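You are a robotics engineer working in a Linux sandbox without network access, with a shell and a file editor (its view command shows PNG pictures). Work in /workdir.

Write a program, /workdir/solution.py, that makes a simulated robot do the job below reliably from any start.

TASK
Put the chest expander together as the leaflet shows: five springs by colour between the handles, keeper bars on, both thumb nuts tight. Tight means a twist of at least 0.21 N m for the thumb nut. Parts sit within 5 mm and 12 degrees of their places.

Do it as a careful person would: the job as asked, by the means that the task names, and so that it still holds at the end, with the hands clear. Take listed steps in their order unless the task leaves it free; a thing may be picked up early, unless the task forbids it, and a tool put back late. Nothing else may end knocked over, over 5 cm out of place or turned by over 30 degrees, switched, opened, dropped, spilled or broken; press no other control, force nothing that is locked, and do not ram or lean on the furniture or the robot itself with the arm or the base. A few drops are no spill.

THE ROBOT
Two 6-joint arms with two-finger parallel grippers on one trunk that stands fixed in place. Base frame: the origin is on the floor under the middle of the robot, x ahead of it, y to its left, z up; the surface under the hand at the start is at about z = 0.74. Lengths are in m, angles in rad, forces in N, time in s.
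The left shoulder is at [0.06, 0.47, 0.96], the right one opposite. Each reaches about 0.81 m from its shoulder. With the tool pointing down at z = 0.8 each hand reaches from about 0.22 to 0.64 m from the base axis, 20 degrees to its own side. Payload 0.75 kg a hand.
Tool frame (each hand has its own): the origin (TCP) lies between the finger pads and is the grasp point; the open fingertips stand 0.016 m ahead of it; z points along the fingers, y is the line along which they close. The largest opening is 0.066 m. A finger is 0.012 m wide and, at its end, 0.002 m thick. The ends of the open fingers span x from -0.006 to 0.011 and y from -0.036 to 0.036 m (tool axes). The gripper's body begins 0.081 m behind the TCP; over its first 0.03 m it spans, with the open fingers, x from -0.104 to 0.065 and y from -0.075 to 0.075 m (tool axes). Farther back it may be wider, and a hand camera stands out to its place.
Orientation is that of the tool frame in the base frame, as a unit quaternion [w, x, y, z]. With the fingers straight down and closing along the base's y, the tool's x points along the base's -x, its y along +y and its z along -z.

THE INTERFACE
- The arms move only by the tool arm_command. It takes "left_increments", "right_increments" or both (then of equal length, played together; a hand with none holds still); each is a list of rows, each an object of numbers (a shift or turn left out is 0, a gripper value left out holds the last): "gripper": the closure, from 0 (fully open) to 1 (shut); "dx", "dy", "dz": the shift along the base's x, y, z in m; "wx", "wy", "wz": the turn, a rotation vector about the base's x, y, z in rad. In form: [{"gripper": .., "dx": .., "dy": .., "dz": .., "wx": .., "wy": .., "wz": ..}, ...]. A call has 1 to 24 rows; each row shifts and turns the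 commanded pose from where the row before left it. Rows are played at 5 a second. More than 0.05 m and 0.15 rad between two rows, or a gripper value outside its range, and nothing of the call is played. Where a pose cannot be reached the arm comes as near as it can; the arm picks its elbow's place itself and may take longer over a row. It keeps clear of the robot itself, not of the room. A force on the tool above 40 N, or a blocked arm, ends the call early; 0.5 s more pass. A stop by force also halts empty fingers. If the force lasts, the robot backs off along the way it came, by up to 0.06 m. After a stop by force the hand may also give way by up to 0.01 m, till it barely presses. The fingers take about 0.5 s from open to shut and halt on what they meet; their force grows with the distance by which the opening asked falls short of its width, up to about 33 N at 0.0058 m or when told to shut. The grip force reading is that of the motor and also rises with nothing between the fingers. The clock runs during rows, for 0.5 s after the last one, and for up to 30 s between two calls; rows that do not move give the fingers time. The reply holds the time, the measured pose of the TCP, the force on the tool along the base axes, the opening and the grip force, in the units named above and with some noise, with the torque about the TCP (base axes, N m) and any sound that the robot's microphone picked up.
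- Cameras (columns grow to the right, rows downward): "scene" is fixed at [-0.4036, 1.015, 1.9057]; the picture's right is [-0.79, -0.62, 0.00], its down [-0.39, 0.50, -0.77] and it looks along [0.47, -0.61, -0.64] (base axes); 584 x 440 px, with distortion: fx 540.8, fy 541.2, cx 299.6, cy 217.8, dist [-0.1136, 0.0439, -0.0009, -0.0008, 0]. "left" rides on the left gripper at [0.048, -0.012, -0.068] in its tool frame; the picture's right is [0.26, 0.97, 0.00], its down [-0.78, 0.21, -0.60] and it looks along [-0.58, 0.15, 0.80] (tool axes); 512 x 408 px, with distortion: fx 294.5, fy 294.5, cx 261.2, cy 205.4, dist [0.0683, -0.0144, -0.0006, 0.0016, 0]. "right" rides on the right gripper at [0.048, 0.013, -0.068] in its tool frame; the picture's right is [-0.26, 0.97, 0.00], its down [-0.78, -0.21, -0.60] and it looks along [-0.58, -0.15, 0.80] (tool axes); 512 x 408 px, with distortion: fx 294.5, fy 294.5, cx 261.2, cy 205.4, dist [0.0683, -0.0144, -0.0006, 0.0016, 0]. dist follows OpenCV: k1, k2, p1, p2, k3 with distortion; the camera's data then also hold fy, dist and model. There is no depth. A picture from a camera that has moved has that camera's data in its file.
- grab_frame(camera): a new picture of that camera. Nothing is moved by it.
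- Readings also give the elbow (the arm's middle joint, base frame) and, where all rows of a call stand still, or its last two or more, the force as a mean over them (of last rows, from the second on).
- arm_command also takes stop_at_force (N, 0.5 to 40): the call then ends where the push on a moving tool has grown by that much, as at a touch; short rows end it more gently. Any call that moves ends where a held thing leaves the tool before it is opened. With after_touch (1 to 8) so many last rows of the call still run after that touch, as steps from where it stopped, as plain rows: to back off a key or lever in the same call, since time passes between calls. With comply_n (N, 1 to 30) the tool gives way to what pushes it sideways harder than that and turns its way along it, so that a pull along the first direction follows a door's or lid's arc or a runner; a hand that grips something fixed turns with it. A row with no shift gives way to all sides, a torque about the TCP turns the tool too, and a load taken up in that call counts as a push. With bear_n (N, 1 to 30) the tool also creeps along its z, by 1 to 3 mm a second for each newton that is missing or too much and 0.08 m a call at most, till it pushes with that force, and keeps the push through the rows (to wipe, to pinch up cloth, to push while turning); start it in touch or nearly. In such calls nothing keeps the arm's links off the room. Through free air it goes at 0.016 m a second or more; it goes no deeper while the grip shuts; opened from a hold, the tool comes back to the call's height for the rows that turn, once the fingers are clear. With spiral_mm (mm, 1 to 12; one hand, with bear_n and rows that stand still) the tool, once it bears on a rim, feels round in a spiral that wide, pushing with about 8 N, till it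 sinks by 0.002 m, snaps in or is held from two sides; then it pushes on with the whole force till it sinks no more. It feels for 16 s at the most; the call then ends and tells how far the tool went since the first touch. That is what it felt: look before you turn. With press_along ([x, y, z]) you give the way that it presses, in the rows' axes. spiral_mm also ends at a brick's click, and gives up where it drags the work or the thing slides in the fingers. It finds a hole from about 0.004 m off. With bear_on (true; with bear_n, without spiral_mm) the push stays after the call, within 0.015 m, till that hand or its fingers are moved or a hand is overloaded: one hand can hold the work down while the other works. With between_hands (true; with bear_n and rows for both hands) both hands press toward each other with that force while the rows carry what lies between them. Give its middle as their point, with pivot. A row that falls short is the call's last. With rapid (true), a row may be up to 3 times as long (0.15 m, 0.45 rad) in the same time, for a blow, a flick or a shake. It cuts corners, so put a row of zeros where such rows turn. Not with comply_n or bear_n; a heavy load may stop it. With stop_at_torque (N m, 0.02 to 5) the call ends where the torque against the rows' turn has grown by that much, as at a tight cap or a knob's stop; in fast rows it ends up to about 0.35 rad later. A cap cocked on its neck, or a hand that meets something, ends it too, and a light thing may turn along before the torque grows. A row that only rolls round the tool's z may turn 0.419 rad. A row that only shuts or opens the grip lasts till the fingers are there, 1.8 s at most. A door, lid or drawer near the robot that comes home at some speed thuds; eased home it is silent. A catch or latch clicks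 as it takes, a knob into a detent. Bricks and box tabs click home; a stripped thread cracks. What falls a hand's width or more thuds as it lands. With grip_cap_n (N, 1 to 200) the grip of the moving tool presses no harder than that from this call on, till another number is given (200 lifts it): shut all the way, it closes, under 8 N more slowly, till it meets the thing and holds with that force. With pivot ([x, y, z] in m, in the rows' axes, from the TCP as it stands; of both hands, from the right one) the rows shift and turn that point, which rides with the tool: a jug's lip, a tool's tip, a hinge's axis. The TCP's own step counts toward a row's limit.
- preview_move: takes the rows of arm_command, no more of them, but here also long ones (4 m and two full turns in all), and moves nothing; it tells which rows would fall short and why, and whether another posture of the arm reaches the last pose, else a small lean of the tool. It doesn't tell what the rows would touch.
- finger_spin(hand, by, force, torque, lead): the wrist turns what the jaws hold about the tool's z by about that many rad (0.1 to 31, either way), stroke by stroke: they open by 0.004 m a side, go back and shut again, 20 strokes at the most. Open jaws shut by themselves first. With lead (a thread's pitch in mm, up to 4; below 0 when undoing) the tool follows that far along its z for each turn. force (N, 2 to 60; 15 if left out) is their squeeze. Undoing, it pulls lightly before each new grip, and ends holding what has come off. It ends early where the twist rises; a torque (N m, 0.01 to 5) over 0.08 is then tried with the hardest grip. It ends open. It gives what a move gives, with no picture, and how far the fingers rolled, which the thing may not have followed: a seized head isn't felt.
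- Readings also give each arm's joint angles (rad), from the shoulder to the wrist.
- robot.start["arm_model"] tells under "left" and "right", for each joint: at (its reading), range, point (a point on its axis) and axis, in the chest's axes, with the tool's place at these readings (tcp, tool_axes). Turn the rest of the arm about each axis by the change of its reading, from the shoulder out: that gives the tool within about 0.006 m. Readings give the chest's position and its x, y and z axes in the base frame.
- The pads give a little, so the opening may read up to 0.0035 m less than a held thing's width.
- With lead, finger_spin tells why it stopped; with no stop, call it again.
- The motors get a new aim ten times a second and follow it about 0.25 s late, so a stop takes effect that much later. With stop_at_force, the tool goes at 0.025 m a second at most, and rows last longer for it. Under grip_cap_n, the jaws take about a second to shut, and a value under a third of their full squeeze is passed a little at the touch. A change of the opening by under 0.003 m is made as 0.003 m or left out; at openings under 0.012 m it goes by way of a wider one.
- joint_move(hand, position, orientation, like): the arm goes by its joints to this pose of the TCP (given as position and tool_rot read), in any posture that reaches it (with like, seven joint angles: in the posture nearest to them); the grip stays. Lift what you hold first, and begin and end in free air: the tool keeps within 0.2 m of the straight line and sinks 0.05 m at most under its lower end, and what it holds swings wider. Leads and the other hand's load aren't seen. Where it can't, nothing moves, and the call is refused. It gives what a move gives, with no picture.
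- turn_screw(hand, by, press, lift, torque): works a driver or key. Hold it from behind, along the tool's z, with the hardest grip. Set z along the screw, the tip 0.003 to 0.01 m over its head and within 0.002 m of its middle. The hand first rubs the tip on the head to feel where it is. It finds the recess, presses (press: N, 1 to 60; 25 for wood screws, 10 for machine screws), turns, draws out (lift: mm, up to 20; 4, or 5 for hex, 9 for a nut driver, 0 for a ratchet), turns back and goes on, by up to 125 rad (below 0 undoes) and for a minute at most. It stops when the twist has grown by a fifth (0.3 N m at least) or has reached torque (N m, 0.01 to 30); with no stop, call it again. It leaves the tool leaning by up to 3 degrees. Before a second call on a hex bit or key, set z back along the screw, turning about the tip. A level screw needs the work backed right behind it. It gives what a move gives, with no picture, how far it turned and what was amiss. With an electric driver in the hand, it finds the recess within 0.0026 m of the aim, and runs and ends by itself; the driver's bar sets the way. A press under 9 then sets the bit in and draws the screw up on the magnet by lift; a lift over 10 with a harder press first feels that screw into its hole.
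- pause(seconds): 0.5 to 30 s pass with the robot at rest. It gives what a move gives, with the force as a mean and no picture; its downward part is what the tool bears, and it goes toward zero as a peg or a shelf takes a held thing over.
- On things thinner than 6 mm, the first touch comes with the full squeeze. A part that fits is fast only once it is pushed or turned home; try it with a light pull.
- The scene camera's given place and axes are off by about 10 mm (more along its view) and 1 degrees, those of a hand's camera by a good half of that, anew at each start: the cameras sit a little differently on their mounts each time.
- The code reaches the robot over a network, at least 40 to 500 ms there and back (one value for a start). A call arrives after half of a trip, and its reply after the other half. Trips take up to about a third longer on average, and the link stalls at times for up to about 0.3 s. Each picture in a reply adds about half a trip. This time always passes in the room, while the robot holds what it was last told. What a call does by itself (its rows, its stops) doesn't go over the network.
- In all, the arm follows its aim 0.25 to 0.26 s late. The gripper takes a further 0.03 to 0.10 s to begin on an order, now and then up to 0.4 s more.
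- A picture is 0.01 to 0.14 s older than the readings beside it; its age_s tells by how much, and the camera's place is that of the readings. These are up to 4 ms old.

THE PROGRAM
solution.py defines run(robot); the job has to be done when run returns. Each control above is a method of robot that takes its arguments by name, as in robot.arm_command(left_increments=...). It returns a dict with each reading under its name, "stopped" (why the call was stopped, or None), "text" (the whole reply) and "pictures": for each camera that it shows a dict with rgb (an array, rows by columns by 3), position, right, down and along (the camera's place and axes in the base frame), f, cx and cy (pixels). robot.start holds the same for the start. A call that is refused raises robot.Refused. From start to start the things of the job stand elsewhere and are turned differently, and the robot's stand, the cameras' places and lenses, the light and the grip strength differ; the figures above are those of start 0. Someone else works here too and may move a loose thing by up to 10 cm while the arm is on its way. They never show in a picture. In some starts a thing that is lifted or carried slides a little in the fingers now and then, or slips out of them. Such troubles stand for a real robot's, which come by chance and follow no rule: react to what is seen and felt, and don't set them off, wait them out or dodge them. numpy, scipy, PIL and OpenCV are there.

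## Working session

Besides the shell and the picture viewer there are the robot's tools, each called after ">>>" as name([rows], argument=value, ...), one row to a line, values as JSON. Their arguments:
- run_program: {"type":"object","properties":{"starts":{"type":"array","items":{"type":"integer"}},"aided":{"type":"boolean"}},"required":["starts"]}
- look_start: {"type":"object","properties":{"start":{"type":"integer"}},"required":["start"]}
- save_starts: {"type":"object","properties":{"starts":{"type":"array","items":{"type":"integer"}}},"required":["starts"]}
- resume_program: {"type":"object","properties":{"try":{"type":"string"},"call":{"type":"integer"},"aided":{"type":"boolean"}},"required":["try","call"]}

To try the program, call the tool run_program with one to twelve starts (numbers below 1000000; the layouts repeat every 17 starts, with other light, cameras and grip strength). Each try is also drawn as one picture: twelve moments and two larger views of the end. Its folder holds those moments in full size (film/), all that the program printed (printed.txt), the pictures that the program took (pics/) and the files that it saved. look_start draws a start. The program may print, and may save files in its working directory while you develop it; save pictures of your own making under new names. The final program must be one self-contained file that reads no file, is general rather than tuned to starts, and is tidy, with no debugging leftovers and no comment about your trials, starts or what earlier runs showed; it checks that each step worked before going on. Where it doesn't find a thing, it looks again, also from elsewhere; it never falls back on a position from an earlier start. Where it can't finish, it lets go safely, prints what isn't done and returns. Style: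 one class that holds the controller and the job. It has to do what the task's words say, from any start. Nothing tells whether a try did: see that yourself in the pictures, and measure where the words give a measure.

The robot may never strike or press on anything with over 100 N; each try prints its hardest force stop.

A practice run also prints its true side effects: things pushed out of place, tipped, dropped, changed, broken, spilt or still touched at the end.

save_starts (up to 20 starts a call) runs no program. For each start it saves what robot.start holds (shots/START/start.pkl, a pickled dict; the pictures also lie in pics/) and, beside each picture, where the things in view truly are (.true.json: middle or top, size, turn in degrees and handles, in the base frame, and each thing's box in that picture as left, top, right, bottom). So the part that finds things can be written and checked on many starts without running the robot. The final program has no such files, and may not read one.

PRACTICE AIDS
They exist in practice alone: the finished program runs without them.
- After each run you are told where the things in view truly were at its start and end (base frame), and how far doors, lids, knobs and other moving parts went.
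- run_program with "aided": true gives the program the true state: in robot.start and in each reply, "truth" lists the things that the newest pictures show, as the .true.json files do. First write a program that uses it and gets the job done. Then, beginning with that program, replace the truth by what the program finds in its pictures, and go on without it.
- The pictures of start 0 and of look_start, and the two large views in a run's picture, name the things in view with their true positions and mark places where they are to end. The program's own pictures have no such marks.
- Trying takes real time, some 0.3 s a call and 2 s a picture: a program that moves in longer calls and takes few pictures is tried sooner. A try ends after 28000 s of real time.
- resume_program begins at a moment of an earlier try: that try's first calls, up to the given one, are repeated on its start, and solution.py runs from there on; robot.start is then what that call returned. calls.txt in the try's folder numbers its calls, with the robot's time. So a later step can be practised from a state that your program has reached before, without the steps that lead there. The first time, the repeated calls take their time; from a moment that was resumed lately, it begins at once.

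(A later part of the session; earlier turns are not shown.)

```bash
cd /workdir && ls && wc -l src/*.py && cat src/f_job.py
```

```text
__pycache__
ba.py
ba_init.py
ba_show.py
build.py
core.py
dbg.py
dev.py
devlib.py
dry.py
e.py
ed.py
ffit.py
ffit2.py
kerr.py
kerr2.py
kin.py
map.png
mont.py
p1.py
p2.py
p3.py
p4.py
p5.py
p6.py
p7.py
pics
plot.py
runs
shots
solution.py
src
start0
t10.py
t11.py
t12.py
t13.py
t14.py
t15.py
t16.py
t17.py
t18.py
t19.py
t2.py
t20.py
t21.py
t22.py
t23.py
t24.py
t25.py
t26.py
t27.py
t28.py
t29.py
t3.py
t30.py
t31.py
t32.py
t33.py
t34.py
t35.py
t36.py
t37.py
t38.py
t39.py
t4.py
t40.py
t41.py
t42.py
t43.py
t44.py
t45.py
t46.py
t47.py
t48.py
t5.py
t6.py
t7.py
t8.py
t9.py
t_survey.py
tm.py
tm2.py
tmp
vis0.py
   508 src/a_geom.py
   398 src/b_filter.py
   178 src/c_motion.py
   108 src/d_survey.py
   267 src/e_handle.py
   547 src/f_job.py
    11 src/x1.py
     5 src/x10.py
    13 src/x11.py
    12 src/x2.py
    17 src/x3.py
     5 src/x4.py
     7 src/x5.py
    38 src/x6.py
    36 src/x7.py
    17 src/x8.py
    20 src/x9.py
    95 src/z_dev.py
  2282 total

    # -------------------------------------------------------------- handles, springs and keepers

    def watch(self, arm):
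        """Points an arm's camera along the springs, from beyond the pegs of its handle."""
        handle = arm.handle.pose
        pose = self.viewpoint(arm, carry(handle, (0, 0, 0.02)), 0.2, yaw_of(handle) + np.pi, (0.4, 0.25))
        if pose is None:
            raise RuntimeError("the handle is out of reach")
        if np.abs(twist(inverse(pose) @ self.tool(arm)) / ([0.015] * 3 + [0.1] * 3)).max() > 1:
            self.travel(arm, pose)

    def inspect(self, *parts):
        """Looks at both handles and at these parts from both ends of the expander."""
        unseen = self.handles + list(parts)
        for arm in self.arms:
            self.watch(arm)
            self.grip(arm, self.OPEN)
            self.look(arm, *self.handles, *[part for part in parts if part is not self.other(arm).nut])
            unseen = [part for part in unseen if id(part) not in self.view.fits]
        self.miss_parts(unseen)

    @staticmethod
    def miss_parts(parts):
        for part in parts:
            part.missing = not part.holder
        if parts:
            raise RuntimeError(f"a {parts[0].name} cannot be made out")

    def first_place(self):
        return self.site @ flat(0.12, 0, 0, np.pi)

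    def put_first(self):
        """Lays the first handle at the site, which is chosen anew by all that has been seen so far."""
        self.site = self.choose_site()
        self.bring(self.handles[0], self.first_place, self.left, 0.001)
        if not self.handles[0].missing:
            self.relate(self.handles[0])

    def is_first_laid(self):
        """Whether the first handle is at the site and leaves room for the second; each try asks for less room."""
        middle = self.level(self.handles[0].pose) @ flat(0.12, 0, 0)
        return (self.off(self.handles[0], self.first_place()) < 0.015
                and self.room(middle[:2, 3], yaw_of(middle)) > 0.004 - 0.001 * self.tries["the first handle"])

    def turn_first(self):
        """Turns the first handle toward the second, to which springs already tie it."""
        first, second = (handle.pose[:3, 3] for handle in self.handles)
        self.bring(self.handles[0], lambda: flat(*first, np.arctan2(*(second - first)[1::-1])), self.left, 0.001)

    def facing(self):
        """The second handle's place."""
        return self.level(self.handles[0].pose) @ flat(0.24, 0, 0, np.pi)

    def pegs(self, spring):
        """Where the spring's eyes belong: right, then left."""
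        y = 0.028 * (self.springs.index(spring) - 2)
        return np.array([carry(arm.handle.pose, (0, arm.side * y, 0.01125)) for arm in (self.right, self.left)])

    def span(self, spring):
        """By how much the spring's pegs are farther apart than its eyes."""
        return np.linalg.norm(np.diff(self.pegs(spring), axis=0)) - 0.24

    def mismatch(self):
        """How far the pegs are from a spring's length apart; sideways counts half."""
        second, place = self.handles[1].pose, self.facing()
        return max(*[abs(self.span(spring)) for spring in self.springs], np.linalg.norm((second - place)[:3, 3]) / 2,
                   0.02 * abs(wrap(yaw_of(second) - yaw_of(place))))

    def seat(self, part):
        """The part's pose in the finished expander."""
        if part in self.springs:
            right, left = self.pegs(part)
            return flat(*(left + right) / 2, np.arctan2(*(left - right)[1::-1]))
        lot, height = (self.keepers, 0.0125) if part in self.keepers else (self.nuts, 0.022)
        return self.level(self.handles[lot.index(part)].pose) @ flat(0, 0, height)

    def is_seated(self, part):
        """Whether a part is on its pegs; a nut may still be high on its stud."""
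        if part not in self.parts:
            return True
        if part.pose is None or part.holder:
            return False
        if part in self.springs:
            eyes = carry(part.pose, EYES)
            return min(np.linalg.norm(order - self.pegs(part), axis=1).max() for order in (eyes, eyes[::-1])) < 0.005
        if part in self.nuts:
            x, y, z = (inverse(self.seat(part)) @ part.pose)[:3, 3]
            return np.hypot(x, y) < 0.004 and z < 0.0098
        return self.off(part, raised(self.seat(part), 0.002)) < 0.005

    def way_to_seat(self, part, arm):
        """The way for an arm to take a part straight to its seat: nuts held upright, springs by their right end."""
        seat = self.seat(part)

        def suits(hold, end):
            if part in self.springs:
                return (inverse(seat) @ end @ hold.pose)[0, 3] < -0.07
            return not hold.lean and (part in self.keepers or not hold.tilt)

        return self.best_way(part, seat, arm, suits)

    def in_the_way(self, part):
        work = self.footprint([SimpleNamespace(model=WHOLE)], [self.site])
        return (self.footprint([part], margin=0.01) & work).any()

    def park(self, part, arm):
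        """One carry toward a free place near an arm. Tells whether the part has got there."""
        spot = self.slots(part)[0] if part in self.springs else self.parking(part, arm)
        self.bring(part, lambda: spot, arm)
        return not part.missing and self.off(part, spot) < 0.015

    def topple(self, keeper):
        """Takes a keeper bar that stands on its side to a free place and pushes it over there."""
        arm = min(self.arms, key=lambda arm: self.distance(arm, keeper.pose[:2, 3]))
        if self.park(keeper, arm):
            push = min(keeper.model.pushes, key=lambda push: push.cost + strain(arm, keeper.pose @ push.pose))
            self.approach(arm, keeper, push, 0.004)
            self.move(arm, frame(0.026 * keeper.pose[:3, 0]) @ self.tool(arm), pace=0.15)
            self.rise(arm)
            self.grip(arm, self.OPEN)
            self.find(keeper, afresh=True)

    def mate(self, part, arm, marks, entry, depth, bite):
        """Picks a part and lowers it over its pegs, from the entry's height over its seat to the depth, bite by bite."""
        way, other = self.way_to_seat(part, arm), self.other(arm)
        if way is None:
            raise RuntimeError("it is out of reach")
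        turned = inverse(self.seat(part)) @ way.goal
        handles, seen = (arm.handle, (other if part in self.springs else arm).handle), set()
        self.pick(part, way)
        if part not in self.nuts:
            self.watch(other)

        def goal(rise):
            pose = self.carrying(arm, self.seat(part) @ turned, rise)
            if pose[2, 2] > -0.85 or abs(part.pose[1, 2] - arm.hold.pose[2, 1]) > 0.35:
                raise RuntimeError("it sits askew in the hand")
            return pose

        def gaps():
            return carry(self.place(part), marks) - carry(self.seat(part) @ turned, marks)

        def observe(what, *needed):
            seen.discard(id(part))
            self.check_hold(arm, arm.handle)
            seen.update(self.view.fits)
            if part not in self.nuts:
                self.look(other, part, *self.handles)
                seen.update(self.view.fits)
            self.report(what, part, mm(gaps()).ravel(), six(part.pose @ arm.hold.pose))
            self.miss_parts([thing for thing in (part, *needed) if id(thing) not in seen])
            if part in self.springs and abs(self.span(part)) > 0.003:
                raise RuntimeError("the handles have shifted")

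        self.travel(arm, self.aloft(arm, goal(0.075)), pace=0.6)
        observe("high")
        self.move(arm, goal(entry + 0.02), pace=0.6)
        for _ in range(4):
            observe("over")
            self.move(arm, goal(entry + 0.007), pace=0.5)
            for _ in range(3):
                self.settle(arm, goal(entry + 0.003), 0.001, carry(part.pose, marks), tries=6)
                observe("hover", *handles)
                if np.linalg.norm(gaps()[:, :2], axis=1).max() < 0.0017:
                    break
            self.settle(arm, goal(entry + 0.003), 0.0007, carry(part.pose, marks), 0.002)
            aside = np.eye(4)
            for k in range(8):
                target = max(depth, min(gaps()[:, 2].mean(), entry) - bite)
                self.nudge(arm, aside @ goal(target), carry(part.pose, marks), touch=True, pace=0.1)
                height = gaps()[:, 2].mean()
                self.report("lowered", part, mm(gaps()).ravel(), self.reply[arm.name + "_contact_force"])
                if height < depth + 0.003:
                    break
                if height > target + 0.6 * bite:
                    aside = frame(turn((0, 0, 2.4 * k))[0] * 0.0004 * np.sqrt(k))
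                    self.settle(arm, aside @ goal(height + 0.002), 0.0007, carry(part.pose, marks), tries=4)
            self.doubt[part.at, part.at] += self.slid(part, 0.5)
            observe("down")
            if np.linalg.norm(gaps()[:, :2], axis=1).max() < 0.004 and gaps()[:, 2].max() < depth + 0.0043 and (
                    part in self.springs or self.place(part)[2, 2] > 0.99):
                return
            self.move(arm, raised(self.tool(arm), entry + 0.012 - gaps()[:, 2].min()), pace=0.4)
        raise RuntimeError("it does not go on")

    def put_on(self, part, arm, marks, entry):
        self.mate(part, arm, marks, entry, 0.002, 0.006)
        self.let_go(arm)
        part.missing = not self.look(arm, part, *self.handles)
        self.report("sits", part, six(inverse(self.seat(part)) @ part.pose), self.is_seated(part), mm(self.mismatch()))

    def put_spring(self, spring):
        self.put_on(spring, self.right, EYES, 0.023 if spring is self.springs[2] else 0.012)

    def put_keeper(self, arm):
        """Puts a keeper bar on, if all springs prove to be on. What is then fixed needs no place of its own."""
        if all(keeper in self.parts for keeper in self.keepers):
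            self.inspect(*self.springs)
            self.report("inspected", arm.keeper, [self.is_seated(spring) for spring in self.springs])
            if not all(map(self.is_seated, self.springs)):
                raise RuntimeError("a spring is off its pegs")
        if not self.is_seated(arm.keeper):
            self.put_on(arm.keeper, arm, HOLES, 0.0205)
        if arm.keeper.missing or not self.is_seated(arm.keeper):
            raise RuntimeError("it does not lie on its pegs")
        self.parts.remove(arm.keeper)
        arm.handle.model = self.barred
        if self.other(arm).keeper not in self.parts:
            self.table &= ~self.footprint(self.springs, margin=0.02)
            self.parts = [part for part in self.parts if part not in self.springs]

    # -------------------------------------------------------------------------------- the nuts

    def start_nut(self, arm):
        """Sets a nut on its stud and gives it a first turn while pressing."""
        self.mate(arm.nut, arm, np.zeros((1, 3)), 0.0115, 0.0055, 0.003)
        self.hand_over(arm.nut, None)
        arm.part = None
        if self.tool(arm)[2, 2] < -0.995:
            self.roll(arm, min(self.wound(arm) + 2.9, 2.0), 0.25)
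        self.grip(arm, 0.048)
        self.rise(arm)
        self.shake([arm.handle], 0.002)
        self.shake([arm.nut], 0.002, 0.002)
        arm.nut.missing = not self.look(arm, arm.nut, arm.handle)
        self.report("started", arm.nut, six(inverse(self.seat(arm.nut)) @ arm.nut.pose))

    def steady(self, arm):
        """Holds a handle by its grip, so that the other hand can turn a nut against it."""
        way = self.best_way(arm.handle, arm.handle.pose, arm, lambda hold, end: not hold.tilt and not hold.lean)
        if way is None:
            raise RuntimeError("the handle is out of reach")
        self.grasp(arm.handle, way)
        arm.part = None
        self.relax(arm)

    def tie(self, arm):
        """Tells the filter that a nut sits upright on its stud."""
        def expect():
            rates = self.place_rates(arm.nut) - self.place_rates(arm.handle)
            return inverse(arm.handle.pose) @ arm.nut.pose, adjoint(inverse(arm.nut.pose)) @ rates

        pose = expect()[0]
        self.fuse(expect, flat(0, 0, pose[2, 3], yaw_of(pose)), spread(1 / 0.0003, 1 / 0.0003, 0, 1 / 0.01, 1 / 0.01, 0))

    def jostle(self, arm, held=False):
        """Allows for a nut and its handle having moved together; while held, the nut has followed the fingers."""
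        shift = frame((carry(self.tool(arm), self.NUT) - arm.nut.pose[:3, 3]) * (held, held, 0))
        arm.nut.pose, arm.handle.pose = shift @ arm.nut.pose, shift @ arm.handle.pose
        self.shake([arm.nut], 0.003, 0.0015)
        self.shake([arm.handle], 0.003)
        self.rests(arm.handle, TABLE, 0.001)
        self.tie(arm)

    def see_nut(self, arm):
        """Looks at a nut on its stud, or at least at its handle."""
        if not self.look(arm, arm.nut, arm.handle) and id(arm.handle) not in self.view.fits:
            self.miss_parts([arm.nut, arm.handle])
        self.check_nut(arm)

    def check_nut(self, arm):
        if not self.is_seated(arm.nut):
            arm.down = False
            raise RuntimeError("it is not on its stud")
        self.tie(arm)

    def height(self, nut):
        return (nut.pose - self.seat(nut))[2, 3]

    def nut_pose(self, arm, yaw):
        """The tool pose for turning a nut, with the fingertips clear of the keeper."""
        x, y, z = self.seat(arm.nut)[:3, 3]
        return downward((x, y, max(z, arm.nut.pose[2, 3])), yaw) @ frame(-self.NUT)

    def take_nut(self, arm, wound, force):
        """Winds the open hand back, centres it on the nut and shuts it."""
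        self.roll(arm, self.wound(arm) - wound)
        self.see_nut(arm)
        goal = self.nut_pose(arm, yaw_of(self.tool(arm)))
        self.settle(arm, goal, 0.0012, tries=6)
        self.relax(arm)
        self.report("take", arm.nut, mm(self.height(arm.nut)), mm(carry(inverse(self.tool(arm)), arm.nut.pose[:3, 3])), six(arm.handle.pose), self.lap())
        if np.linalg.norm(self.miss(arm, goal)) > 0.005:
            raise RuntimeError("the fingers do not get to it")
        self.grip(arm, 0.0, grip_cap_n=force)
        if not 0.021 < arm.width < 0.03:
            raise RuntimeError("the fingers missed it")

    def leave_nut(self, arm):
        self.jostle(arm, held=True)
        self.release(arm)

    def come_to_nut(self, arm):
        """Takes hold of the far handle with the other hand, and lowers the open fingers round a nut."""
        self.steady(self.other(arm))
        yaw = yaw_of(arm.handle.pose) + np.pi
        self.travel(arm, raised(self.nut_pose(arm, yaw), 0.02))
        self.grip(arm, 0.048)
        arm.drag = arm.drag or np.mean([self.inch(arm) for _ in range(10)])
        self.jostle(arm)
        self.see_nut(arm)
        self.move(arm, raised(self.nut_pose(arm, yaw), 0.003), pace=0.5)

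    def hands_off(self, arm):
        """Lets go of the far handle, lifts both hands and looks at the expander and the nut."""
        self.rise(self.other(arm))
        self.rise(arm)
        self.jostle(arm)
        self.rests(arm.handle, TABLE)
        self.inspect(arm.nut)
        self.check_nut(arm)
        self.report("square", arm.nut, mm(self.height(arm.nut)), mm(self.skew(arm)), mm(self.skew(self.other(arm))), mm(self.span(self.springs[2])))

    def run_down(self, arm):
        """Turns a nut stroke by stroke with a light grip until it bears on the keeper. Keeps the stud in its place."""
        self.come_to_nut(arm)
        home, low = self.level(arm.handle.pose), 0
        for _ in range(14):
            self.take_nut(arm, 2.9, 20)
            height = self.height(arm.nut)
            aside = carry(inverse(home), carry(self.tool(arm), self.NUT))[1]
            shift = -aside * home[:3, 1] * (abs(aside) > 0.004) - (0, 0, 0.003 * (height > 0.0063))
            if shift.any():
                self.nudge(arm, frame(shift) @ self.tool(arm), touch=True, pace=0.5)
            stopped = self.roll(arm, self.wound(arm) + 2.9, 0.25, stop_at_torque=0.07)
            self.report("stroke", arm.nut, mm(shift), mm(self.miss(arm, self.nut_pose(arm, 0))), self.wound(arm), arm.width, self.tq(arm))
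            self.leave_nut(arm)
            low += height < 0.0015
            if stopped or low > 2:
                break
        self.hands_off(arm)
        arm.down = self.height(arm.nut) < 0.0025
        if not arm.down:
            raise RuntimeError("it does not run down")

    def skew(self, arm):
        """How far the other handle's stud lies beside the middle line of an arm's handle."""
        return (inverse(self.level(self.place(arm.handle))) @ self.place(self.other(arm).handle))[1, 3]

    def square(self, arm):
        """Takes up the play of the eyes, which sets the handles parallel. The first nut to be tight also fixes
        the angle of the springs, so until then the holding hand steers that angle. Gives the skew it has reached."""
        other = self.other(arm)
        push = self.place(other.handle)[:3, 0] * (0.008 if other.tight else -0.008)
        for _ in range(2):
            self.nudge(other, frame(push) @ self.tool(other), touch=True, pace=0.4)
            self.report("drawn", arm.nut, six(self.place(other.handle)), mm(self.miss(arm, self.nut_pose(arm, 0))), self.reply[other.name + "_contact_force"], self.reply[arm.name + "_contact_force"])
        for _ in range(0 if other.tight else 5):
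            for hand in self.arms:
                self.doubt[hand.at_play, hand.at_play] += np.diag(self.PLAY ** 2)       # the links give under the pull
            self.look(other, other.handle)
            self.jostle(arm, held=True)
            self.see_nut(arm)
            self.report("skew", arm.nut, mm(self.skew(arm)), mm(self.skew(other)), mm(carry(inverse(self.tool(arm)), arm.nut.pose[:3, 3])))
            if id(arm.handle) not in self.view.fits or abs(self.skew(arm) - self.bent) < 0.0015:
                break
            self.roll(other, np.clip(0.8 * (self.bent - self.skew(arm)) / 0.325, -0.1, 0.1), 0.03)
        torque = self.reply[other.name + "_moment"][2]
        if not other.tight and torque > -0.1:
            self.roll(other, -(min(torque, 0.35) + 0.15) / self.STIFFNESS)       # it leans against the coming twist
            self.report("leans", arm.nut, torque, self.reply[other.name + "_moment"][2])
        return self.skew(arm)

    def inch(self, arm):
        """Turns the wrist on by a little and gives its motor's torque."""
        self.roll(arm, 0.06, still=2)
        return -chain(arm, arm.joints)[0][:3, 2] @ self.reply[arm.name + "_moment"]

    def tighten(self, arm):
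        """Turns the held nut in until the twist is ample or the fingers slip. Gives the greatest twist."""
        readings, twists, pulling = [], np.zeros(1), True
        while self.wound(arm) > -2.9 and not arm.adrift and arm.width > 0.021:
            readings.append(self.inch(arm) - arm.drag)
            twists = np.convolve(readings, np.ones(3) / 3)
            if twists.max() > 1.7 * self.TWIST or (twists > 0.8 * self.TWIST).sum() >= 10:
                break
            if pulling and twists.max() > 0.6 * self.TWIST:
                self.relax(self.other(arm))
                pulling = False
        self.report("tightened", arm.nut, arm.drag, np.round(readings, 2), twists.max(), self.wound(arm), arm.width)
        return twists.max()

    def fasten(self, arm):
        """Backs a nut off, squares the expander and tightens the nut."""
        self.come_to_nut(arm)
        self.take_nut(arm, 1.0, 200)
        self.roll(arm, -1.5, 0.15)
        reached = self.square(arm)
        greatest = self.tighten(arm)
        self.leave_nut(arm)
        self.hands_off(arm)
        if greatest < 1.2 * self.TWIST or self.height(arm.nut) > 0.003:
            arm.down = greatest > 0.5 * self.TWIST and self.height(arm.nut) < 0.003
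            raise RuntimeError("it does not get tight")
        error = self.skew(arm) - self.SPARE
        if not self.other(arm).tight and abs(error) > self.leeway:
            self.bent, self.leeway = np.clip((self.bent + reached - error) / 2, -0.007, 0.005), self.leeway * 1.15
            raise RuntimeError("the expander is out of square")
        arm.tight = True

    def turning_place(self, arm):
        """A place on an arm's emptied board where the hand has room to tilt sideways, along the pose's x."""
        middle = self.boards[self.arms.index(arm)].pose[:3, 3]
        spot = min((middle + (x, arm.side * 0.04, BOARD) for x in np.linspace(-0.06, 0.06, 5)),
                   key=lambda spot: abs(self.distance(arm, spot[:2]) - 0.43))
        return flat(*spot, np.arctan2(*(spot - arm.points[1])[1::-1]) + arm.side * 1.3)

    def turn_up(self, arm):
        """Takes a tumbled nut to a turning place, or there tips it back by up to a quarter turn."""
        nut, model = arm.nut, arm.nut.model
        if self.distance(arm, self.turning_place(arm)[:2, 3]) > 0.52:
            arm = self.other(arm)
        spot = self.turning_place(arm)
        if not model.period:
            self.forget(nut, flat(*nut.pose[:3, 3], yaw_of(spot)), self.shaken(nut, 0.002, 0.001))
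        if np.linalg.norm((nut.pose - spot)[:3, 3]) > 0.03 or abs(wrap(yaw_of(nut.pose) - yaw_of(spot))) > 0.35:
            self.bring(nut, lambda: spot, arm)
            return
        self.pick(nut, SimpleNamespace(arm=arm, hold=model.slanted))
        middle = frame((0, 0, model.middle * 1e-3))
        goal = nut.home @ middle @ frame(rotation=(0, -min(model.angle, 1.38), 0)) @ inverse(middle)
        goal = raised(goal, nut.home[2, 3] - carry(goal, model.points)[:, 2].min())
        self.move(arm, self.carrying(arm, goal, 0.03), pace=0.6)
        self.check_hold(arm)
        self.move(arm, self.carrying(arm, goal, 0.005), pace=0.5)
        self.settle(arm, self.carrying(arm, goal, 0.0005), 0.005, height=0.001, tries=5)
        self.report("tipped", nut, six(inverse(goal) @ self.place(nut)), self.reply[arm.name + "_contact_force"])
        self.let_go(arm)
        self.find(nut, afresh=True)
        self.report("now", nut, nut.model.angle, six(nut.pose))

    # --------------------------------------------------------------------------------- the job

    def plan(self):
        """Finds all parts, chooses where to build and gives each arm the handle, keeper and nut of its end."""
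        self.survey()
        self.handles.sort(key=lambda handle: handle.pose[1, 3])
        self.relate(self.handles[0])
        self.site = self.choose_site()
        for lot in (self.keepers, self.nuts):
            lot.sort(key=lambda part: -self.distance(self.right, part.pose[:2, 3]))
        for arm, handle, keeper, nut in zip(self.arms, self.handles, self.keepers, self.nuts):
            arm.handle, arm.keeper, arm.nut = handle, keeper, nut

    def steps(self):
        """The steps that are not done, as name, part and action, in the leaflet's order."""
        first, second = self.handles
        bare = all(keeper in self.parts for keeper in self.keepers)
        loose = [k for k in (2, 1, 3, 0, 4) if bare and not self.is_seated(self.springs[k])]
        if loose and self.mismatch() > (0.0017 if len(loose) == 5 else 0.0024):
            if len(loose) == 5 and not self.is_first_laid():
                yield "the first handle", first, self.put_first
            if len(loose) < 5 and abs(self.skew(self.left)) > 0.012:
                yield "turning the first handle", first, self.turn_first
            yield "the second handle", second, partial(self.bring, second, self.facing, self.right, 0.0007, True)
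        for arm in self.arms:
            for part in (arm.keeper, arm.nut):
                if not self.is_seated(part) and (loose and self.in_the_way(part)
                                                 or not part.model.angle and not self.way_to_seat(part, arm)):
                    yield f"fetching the {arm.name} {part.name}", part, partial(self.park, part, arm)
        for k in loose:
            spring, name = self.springs[k], f"spring {k + 1} ({self.springs[k].name})"
            if k == loose[0] and not self.way_to_seat(spring, self.right):
                yield "fetching " + name, spring, partial(self.park, spring, self.right)
            yield name, spring, partial(self.put_spring, spring)
        for arm in self.arms:
            if arm.keeper.model.angle:
                yield f"laying the {arm.name} keeper bar flat", arm.keeper, partial(self.topple, arm.keeper)
            if arm.keeper in self.parts:
                yield f"the {arm.name} keeper bar", arm.keeper, partial(self.put_keeper, arm)
        for arm in self.arms:
            if arm.nut.model.angle:
                yield f"turning up the {arm.name} thumb nut", arm.nut, partial(self.turn_up, arm)
            if not arm.down and not self.is_seated(arm.nut):
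                yield f"putting on the {arm.name} thumb nut", arm.nut, partial(self.start_nut, arm)
            if not arm.down:
                yield f"running down the {arm.name} thumb nut", arm.nut, partial(self.run_down, arm)
            if not arm.tight:
                yield f"tightening the {arm.name} thumb nut", arm.nut, partial(self.fasten, arm)

    def empty_hands(self):
        """Brings both hands up, open and empty; what they hold is laid down."""
        for arm in self.arms:
            part = arm.part
            if part in self.handles and self.place(part)[2, 3] < TABLE + 0.015:
                self.let_go(arm)
                part.missing = True
            self.rise(arm)
            if arm.part and arm.width < arm.hold.width - 0.006:
                self.hand_over(part, None)
                arm.part, part.missing = None, True
            elif arm.part:
                homes = (self.slots(part) if part in self.springs else []) + ([] if part.home is None else [part.home])
                home = min((pose for home in homes for pose in self.alike(part, home)),
                           key=lambda pose: strain(arm, pose @ arm.hold.pose))
                self.lay(arm, lambda: home)
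            if arm.width < self.OPEN - 0.004:
                self.grip(arm, self.OPEN)
        for arm in self.arms:
            arm.adrift |= np.abs(arm.bias - self.SAG)[[0, 3, 4, 5]].max() > 0.013
            if arm.adrift:
                self.rest(arm)

    def slots(self, spring):
        """The free places for a spring on the rails of its board, the nearest to the right arm first."""
        others = [part for part in self.springs if part is not spring and part.pose is not None and not part.holder]
        taken = self.footprint(others, margin=0.008)
        slots = [self.boards[1].pose @ flat(0, 0.042 * k, 0.01925) for k in range(-2, 3)]
        slots.sort(key=lambda slot: self.distance(self.right, slot[:2, 3]))
        overlaps = [(self.footprint([spring], [slot]) & taken).sum() for slot in slots]
        return [slot for slot, overlap in zip(slots, overlaps) if overlap == min(overlaps)]

    def next_step(self, failures):
        """Finds whatever has gone missing and does the first step that is not done."""
        self.empty_hands()
        if self.site is None:
            self.plan()
        suspect = self.undone[0][1] if failures % 3 == 2 else None
        for arm in self.arms if suspect else ():
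            self.doubt[arm.at_offsets, arm.at_offsets] += np.eye(6) * 0.005 ** 2
        for part in self.parts:
            if part.pose is None or part.missing or part is suspect:
                self.find(part, afresh=part is suspect)
        self.undone = list(self.steps())
        for name, _, action in self.undone[:1]:
            print("Next:", name)
            self.tries[name] += 1
            action()

    def work(self):
        failures = 0
        while self.undone and failures < 10 and max(self.tries.values(), default=0) < 16:
            failures = 0 if self.attempt(partial(self.next_step, failures)) else failures + 1
        for action in (self.empty_hands, self.empty_hands, partial(self.rest, self.left), partial(self.rest, self.right)):
            self.attempt(action)
        names = [name for name, _, _ in self.undone]
        print("Not done: " + ", ".join(names) if names else "The chest expander is put together.")

    def attempt(self, action):
        """Tells whether the action went through."""
        try:
            action()
        except (RuntimeError, self.robot.Refused) as trouble:
            print("Trouble:", trouble)
            return False
        return True
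```

```bash
cd /workdir && cat src/e_handle.py
```

```text
    # ------------------------------------------------------------------- taking and laying down

    @staticmethod
    def level(pose):
        return flat(*pose[:3, 3], yaw_of(pose))

    def grasp_frame(self, part):
        """The part's pose as the holds are reckoned from it: a spring's roll and a doubtful slant do not count."""
        if part.holder and not part.model.period:
            axis = part.holder.hold.pose[:3, :3] @ part.pose[:3, 2]
            slant = np.cross((0, 0, 1), axis) * (axis[2] < 0.997)
            return frame(part.pose[:3, 3], part.holder.hold.pose[:3, :3].T @ turn(slant))
        if part in self.springs:
            along = part.pose[:3, 0]
            across = np.cross(part.holder.hold.pose[2, :3] if part.holder else (0, 0, 1), along)
            across /= np.linalg.norm(across)
            return frame(part.pose[:3, 3], np.c_[along, across, np.cross(along, across)])
        return self.level(part.pose) if not part.holder and part.pose[2, 2] > 0.998 else part.pose

    def carrying(self, arm, goal, rise=0.0):
        """The tool pose that has the held part so far above the goal."""
        return raised(goal, rise) @ inverse(self.grasp_frame(arm.part))

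    @staticmethod
    def alike(part, pose):
        """All poses in which the part would lie just as in this one."""
        return [pose @ flat(0, 0, 0, yaw) for yaw in np.arange(0, 6.2, part.model.period or np.pi / 6)]

    def crowded(self, part, tool, width):
        """Whether the opened fingers would meet another part."""
        points = np.array([(x * (1 + rise / 25), side * (width / 2 + thick * (0.002 + rise * 4.5e-4)), 0.016 - rise * 1e-3)
                           for x in (-0.004, 0.003, 0.01) for side in (1, -1) for thick in (0, 1) for rise in (0, 6, 12, 20, 30)])
        return any(inside(other.model, carry(inverse(other.pose) @ tool, points), 5e-4) for other in self.parts
                   if other is not part and other not in self.boards and other.pose is not None and not other.holder)

    def ways(self, arm, part, start, goal):
        """The cost of each hold for carrying a part from start to goal, and the goal's best form for it."""
        poses = np.array([hold.pose for hold in part.model.holds])
        goals = self.alike(part, goal)
        there = np.array([strain(arm, goal @ poses) for goal in goals])
        costs = np.array([hold.cost for hold in part.model.holds]) + strain(arm, start @ poses) + there.min(0)
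        return costs, [goals[k] for k in there.argmin(0)]

    def best_way(self, part, goal, arm, suits=lambda hold, end: True, wary=True):
        """Hold and goal for one carry, or None if the arm cannot do it. Unless wary, it may brush a neighbour."""
        start = self.grasp_frame(part)
        costs, goals = self.ways(arm, part, start, goal)
        for cost, hold, end in sorted(zip(costs, part.model.holds, goals), key=lambda option: option[0]):
            poses = [raised(pose @ hold.pose, rise) for pose in (start, end) for rise in (0, 0.08)]
            if (cost < np.inf and suits(hold, end) and all(self.reach(arm, pose, 0.42) is not None for pose in poses)
                    and not (wary and self.crowded(part, poses[0], hold.width + 0.008))):
                return SimpleNamespace(cost=cost, arm=arm, hold=hold, goal=end)
        return None

    def free_poses(self, model, height, ignored, yaws, rank, margin, count=12):
        """For each heading, the best-ranked places where a model fits on the bare table."""
        others = [part for part in self.parts if part not in ignored and part.pose is not None and not part.holder]
        free = (self.table & ~self.footprint(others, margin=margin)).astype(np.uint8)
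        for yaw in yaws:
            (x0, y0, _), (x1, y1, _) = model.low, model.high
            corners = carry(flat(0, 0, 0, yaw), [(x0, y0, 0), (x1, y0, 0), (x1, y1, 0), (x0, y1, 0)])[:, :2] / MAP_PITCH
            half = int(np.abs(corners).max()) + 1
            kernel = cv2.fillConvexPoly(np.zeros((2 * half + 1,) * 2, np.uint8), np.rint(corners + half).astype(np.int32), 1)
            places = MAP_CORNER + MAP_PITCH * np.argwhere(cv2.erode(free, kernel, borderValue=0))[:, ::-1]
            for k in np.argsort(rank(places, yaw))[:count * 4:4]:
                yield flat(*places[k], height, yaw)

    def exposure(self, places):
        """How near these places are to the edge of the known table, over which a dropped part could roll."""
        inland = cv2.distanceTransform(self.table.astype(np.uint8), cv2.DIST_L2, 5) * MAP_PITCH
        columns, rows = np.rint((places - MAP_CORNER) / MAP_PITCH).astype(int).T
        return np.maximum(1 - inland[rows, columns] / 0.12, 0) ** 2

    def distance(self, arm, places):
        return np.linalg.norm(places - arm.points[1][:2], axis=-1)

    def stopover(self, part, goal, last):
        """A way to a free place from which the last arm can take the part on to its goal."""
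        start = self.grasp_frame(part)
        first = min(self.arms, key=lambda arm: self.distance(arm, start[:2, 3]))
        padded = SimpleNamespace(low=part.model.low - 0.011, high=part.model.high + 0.011)
        height, yaws = TABLE + 0.0075 * (part in self.springs), np.arange(0, part.model.period or 0.1, np.pi / 6)
        risk = 1.0 if part.kind in ("nut", "spring") else 0.3

        def rank(places, _):
            far = np.maximum(self.distance(first, places), self.distance(last, places)).clip(0.55)
            return far + 0.06 * risk * self.exposure(places) + 0.05 * np.linalg.norm(places - start[:2, 3], axis=1)

        options = [(self.ways(first, part, start, pose)[0].min() + self.ways(last, part, pose, goal)[0].min()
                    + risk * self.exposure(pose[:2, 3]), pose) for pose in self.free_poses(padded, height, [part], yaws, rank, 0.015)]
        for wary, (cost, pose) in itertools.product((True, False), sorted(options, key=lambda option: option[0])[:8]):
            way = cost < np.inf and self.best_way(part, pose, first, wary=wary)
            if way:
                return way
        raise RuntimeError(f"a {part.name} is out of reach")

    def approach(self, arm, part, hold, opening):
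        """Brings the fingers to a hold, after a look from above and another from close by."""
        model, goal = part.model, self.grasp_frame(part) @ hold.pose
        for rise in (0.08, 0.022):
            self.travel(arm, raised(goal, rise))
            if not self.look(arm, part):
                part.missing = True
                raise RuntimeError("it is not where it was")
            if part.model is not model:
                raise RuntimeError("it lies another way up")
            before, goal = goal, self.grasp_frame(part) @ hold.pose
            if np.abs(twist(inverse(before) @ goal) / ([0.012] * 3 + [0.12] * 3)).max() > 1:
                raise RuntimeError("it has been moved")
        self.grip(arm, opening)
        self.settle(arm, raised(goal, 0.018), 0.0015, height=0.003)
        self.move(arm, raised(goal, 0.003))
        self.settle(arm, goal, 0.001, height=0.001, tries=5)
        self.shake([part], 0.0005)
        if np.linalg.norm(self.miss(arm, goal)) > 0.0035:
            raise RuntimeError("the fingers do not get to it")

    def grasp(self, part, way):
        """Shuts the fingers on a part."""
        arm, hold = way.arm, way.hold
        self.approach(arm, part, hold, hold.width + 0.012)
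        self.grip(arm, 0.0)
        self.report("gripped", part, mm(arm.width), six(inverse(self.grasp_frame(part) @ hold.pose) @ self.tool(arm)))
        if not -0.005 < arm.width - hold.width < 0.003:
            self.grip(arm, hold.width + 0.012)
            raise RuntimeError("the fingers missed it")
        # The shut fingers have centred the part and squared it to their faces.
        tips = self.tool(arm) @ frame(TIP)
        off = twist(inverse(tips) @ self.grasp_frame(part) @ hold.pose @ frame(TIP))
        off *= (0, 1, 0, 0, 0, part.model.period > 0)
        off[3] = 0 if hold.round else np.arcsin((inverse(tips) @ part.pose)[1, 2])
        self.forget(part, frame(TIP) @ step(-off) @ inverse(tips) @ part.pose)
        part.holder, arm.part, arm.hold = arm, part, hold
        self.doubt[part.at, part.at] += self.slid(part, 1.0)

    def pick(self, part, way):
        if part.pose[2, 3] < TABLE + BOARD + 0.003:
            part.home = self.level(part.pose)
        self.grasp(part, way)
        self.move(way.arm, raised(self.tool(way.arm), 0.035), pace=0.4)
        if part in self.springs:
            self.rise(way.arm)
            self.check_hold(way.arm)

    def check_hold(self, arm, *others):
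        """Checks by the opening and by a picture that the part is in the hand, and learns how it sits there."""
        part = arm.part
        if arm.width < arm.hold.width - 0.006:
            raise RuntimeError("it has slipped out")
        seen = self.look(arm, part, *others)
        self.report("held", part, mm(arm.width), six(part.pose @ arm.hold.pose))
        return seen

    def let_go(self, arm, margin=0.004):
        """Opens a little, rises clear, and only then opens wide."""
        part, arm.part = arm.part, None
        self.hand_over(part, None)
        self.shake([part], 0.0008, 0.002)
        self.grip(arm, arm.hold.width + 2 * margin)
        self.move(arm, raised(self.tool(arm), 0.03), pace=0.4)
        self.grip(arm, self.OPEN)
        self.move(arm, raised(self.tool(arm), 0.04))

    def lower(self, arm, goal):
        """Takes the held part down to its place. If it has swung in the fingers, its low end is set down first
        and the hand comes down about that end."""
        part, swung = arm.part, arm.part.pose
        swing = np.arcsin(np.cross(arm.hold.pose[2, :3], self.grasp_frame(part)[:3, 2])[1])
        if abs(swing) < 0.14:
            self.move(arm, self.carrying(arm, goal, 0.007), pace=0.5)
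            return
        part.pose = frame(TIP, (0, -swing, 0)) @ frame(-TIP) @ swung
        end = self.carrying(arm, goal, 0.003)
        lowest = part.model.points[carry(end @ swung, part.model.points)[:, 2].argmin()]
        self.report("swung", part, np.degrees(swing))
        self.move(arm, frame(carry(end @ part.pose, lowest) - carry(end @ swung, lowest)) @ end, pace=0.5)
        self.move(arm, end, pace=0.3)

    def lay(self, arm, goal, within=0.002, watched=False, sliding=False):
        """Lays the held part down; goal() tells where. The other hand's camera may help."""
        part = arm.part
        if sliding:
            self.move(arm, raised(self.tool(arm), 0.004), pace=0.5)
            self.check_hold(arm)
        else:
            above = raised(goal() @ arm.hold.pose, 0.04)
            self.travel(arm, self.aloft(arm, above) if part in self.springs else above, pace=0.7)
            self.check_hold(arm)
            self.lower(arm, goal())
        if watched:
            self.look(self.other(arm), *self.handles)
        corners = carry(part.pose, np.array([part.model.low, part.model.high]) * (1, 1, 0))
        self.settle(arm, self.carrying(arm, goal(), 0.0025), within, corners, 0.001)
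        self.report("laid", part, six(inverse(goal()) @ self.place(part)), self.reply[arm.name + "_contact_force"])
        self.let_go(arm)
        self.rests(part, goal()[2, 3])
        part.missing = not self.look(arm, part)
        self.report("lies", part, six(inverse(goal()) @ self.place(part)))

    def rests(self, part, height, within=0.0002):
        """Tells the filter that a part has come to lie level at this height."""
        self.shake([part], 0, 0.01)
        self.fuse(lambda: (part.pose, adjoint(inverse(part.pose)) @ self.place_rates(part)),
                  flat(*part.pose[:2, 3], height, yaw_of(part.pose)), spread(0, 0, 1, 0.1, 0.1, 0) / within ** 2)

    def off(self, part, goal):
        """How far the rim of a part is from where the goal would have it."""
        corners = np.array(list(itertools.product(*zip(part.model.low, part.model.high))))
        if not part.model.period:
            return np.linalg.norm(part.pose[:3, 3] - goal[:3, 3])
        return min(np.linalg.norm(carry(part.pose, corners) - carry(pose, corners), axis=1).max()
                   for pose in self.alike(part, goal))

    def bring(self, part, goal, arm, within=0.002, watched=False):
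        """One carry toward a place on the table: to the place itself, or else to a stopover on the way there."""
        near = self.off(part, goal()) < 0.018 or part in self.handles and any(map(self.is_seated, self.springs))
        way = self.best_way(part, goal(), arm, lambda hold, end: not near or np.trace(inverse(end) @ part.pose) > 3)
        if way and way.cost < 1:
            turned = inverse(goal()) @ way.goal
            if watched:
                self.watch(self.other(arm))
            (self.grasp if near else self.pick)(part, way)
            self.lay(arm, lambda: goal() @ turned, within, watched, near)
        else:
            way = self.stopover(part, goal(), arm)
            self.report("stopover", part, way.arm.name, six(way.goal), way.hold.tilt, way.hold.lean)
            self.pick(part, way)
            self.lay(way.arm, lambda: way.goal)

    def room(self, places, yaw):
        """How far the expander would stay from the boards, with its middle at these places."""
        own, gaps = turn((0, 0, yaw))[:2, :2], []
        for board in self.boards:
            axes = np.c_[own, board.pose[:2, :2]]
            extent = WHOLE.high[:2] @ np.abs(own.T @ axes) + board.model.high[:2] @ np.abs(board.pose[:2, :2].T @ axes)
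            gaps.append((np.abs((places - board.pose[:2, 3]) @ axes) - extent).max(-1))
        return np.minimum(*gaps)

    def choose_site(self):
        """The middle of the expander, x toward the left handle: on bare table, each stud well within an arm's reach."""
        def rank(places, yaw):
            half, room = 0.12 * np.array([np.cos(yaw), np.sin(yaw)]), self.room(places, yaw)
            far = np.maximum(self.distance(self.left, places + half), self.distance(self.right, places - half))
            tight = 0.008 / np.maximum(room, 0.002) + 1000 * np.maximum(0.002 - room, 0)
            return far + np.maximum((far - 0.53) / 0.04, 0) ** 3 + tight + 1.5 * abs(yaw - np.pi / 2)

        options, yaws = [], np.radians(np.arange(30, 151, 2))
        for overhang in (0, 0.008, 0.016):
            core = SimpleNamespace(low=WHOLE.low + (0, overhang, 0), high=WHOLE.high - (0, overhang, 0))
            options += [(rank(pose[:2, 3], yaw_of(pose)) + 40 * overhang, pose)
                        for pose in self.free_poses(core, TABLE, self.parts, yaws, rank, 0.0, 1)]
        if not options:
            raise RuntimeError("there is no room on the table")
        return min(options, key=lambda option: option[0])[1]

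    def parking(self, part, arm):
        """A free place beside the work, well within an arm's reach."""
        def rank(places, _):
            aside, far = np.linalg.norm(places - self.site[:2, 3], axis=-1), self.distance(arm, places)
            return (np.abs(far - 0.42) + 0.1 * aside + 0.5 * self.exposure(places)
                    + 10 * np.maximum(0.3 - aside, 0) + 10 * np.maximum(far - 0.54, 0))

        padded = SimpleNamespace(low=part.model.low - 0.02, high=part.model.high + 0.02)
        options = [pose for yaw in (np.pi / 2, 0) for pose in self.free_poses(padded, TABLE, [part], [yaw], rank, 0.01, 1)]
        if not options:
            raise RuntimeError("there is no room on the table")
        return min(options, key=lambda pose: rank(pose[:2, 3], 0))
```

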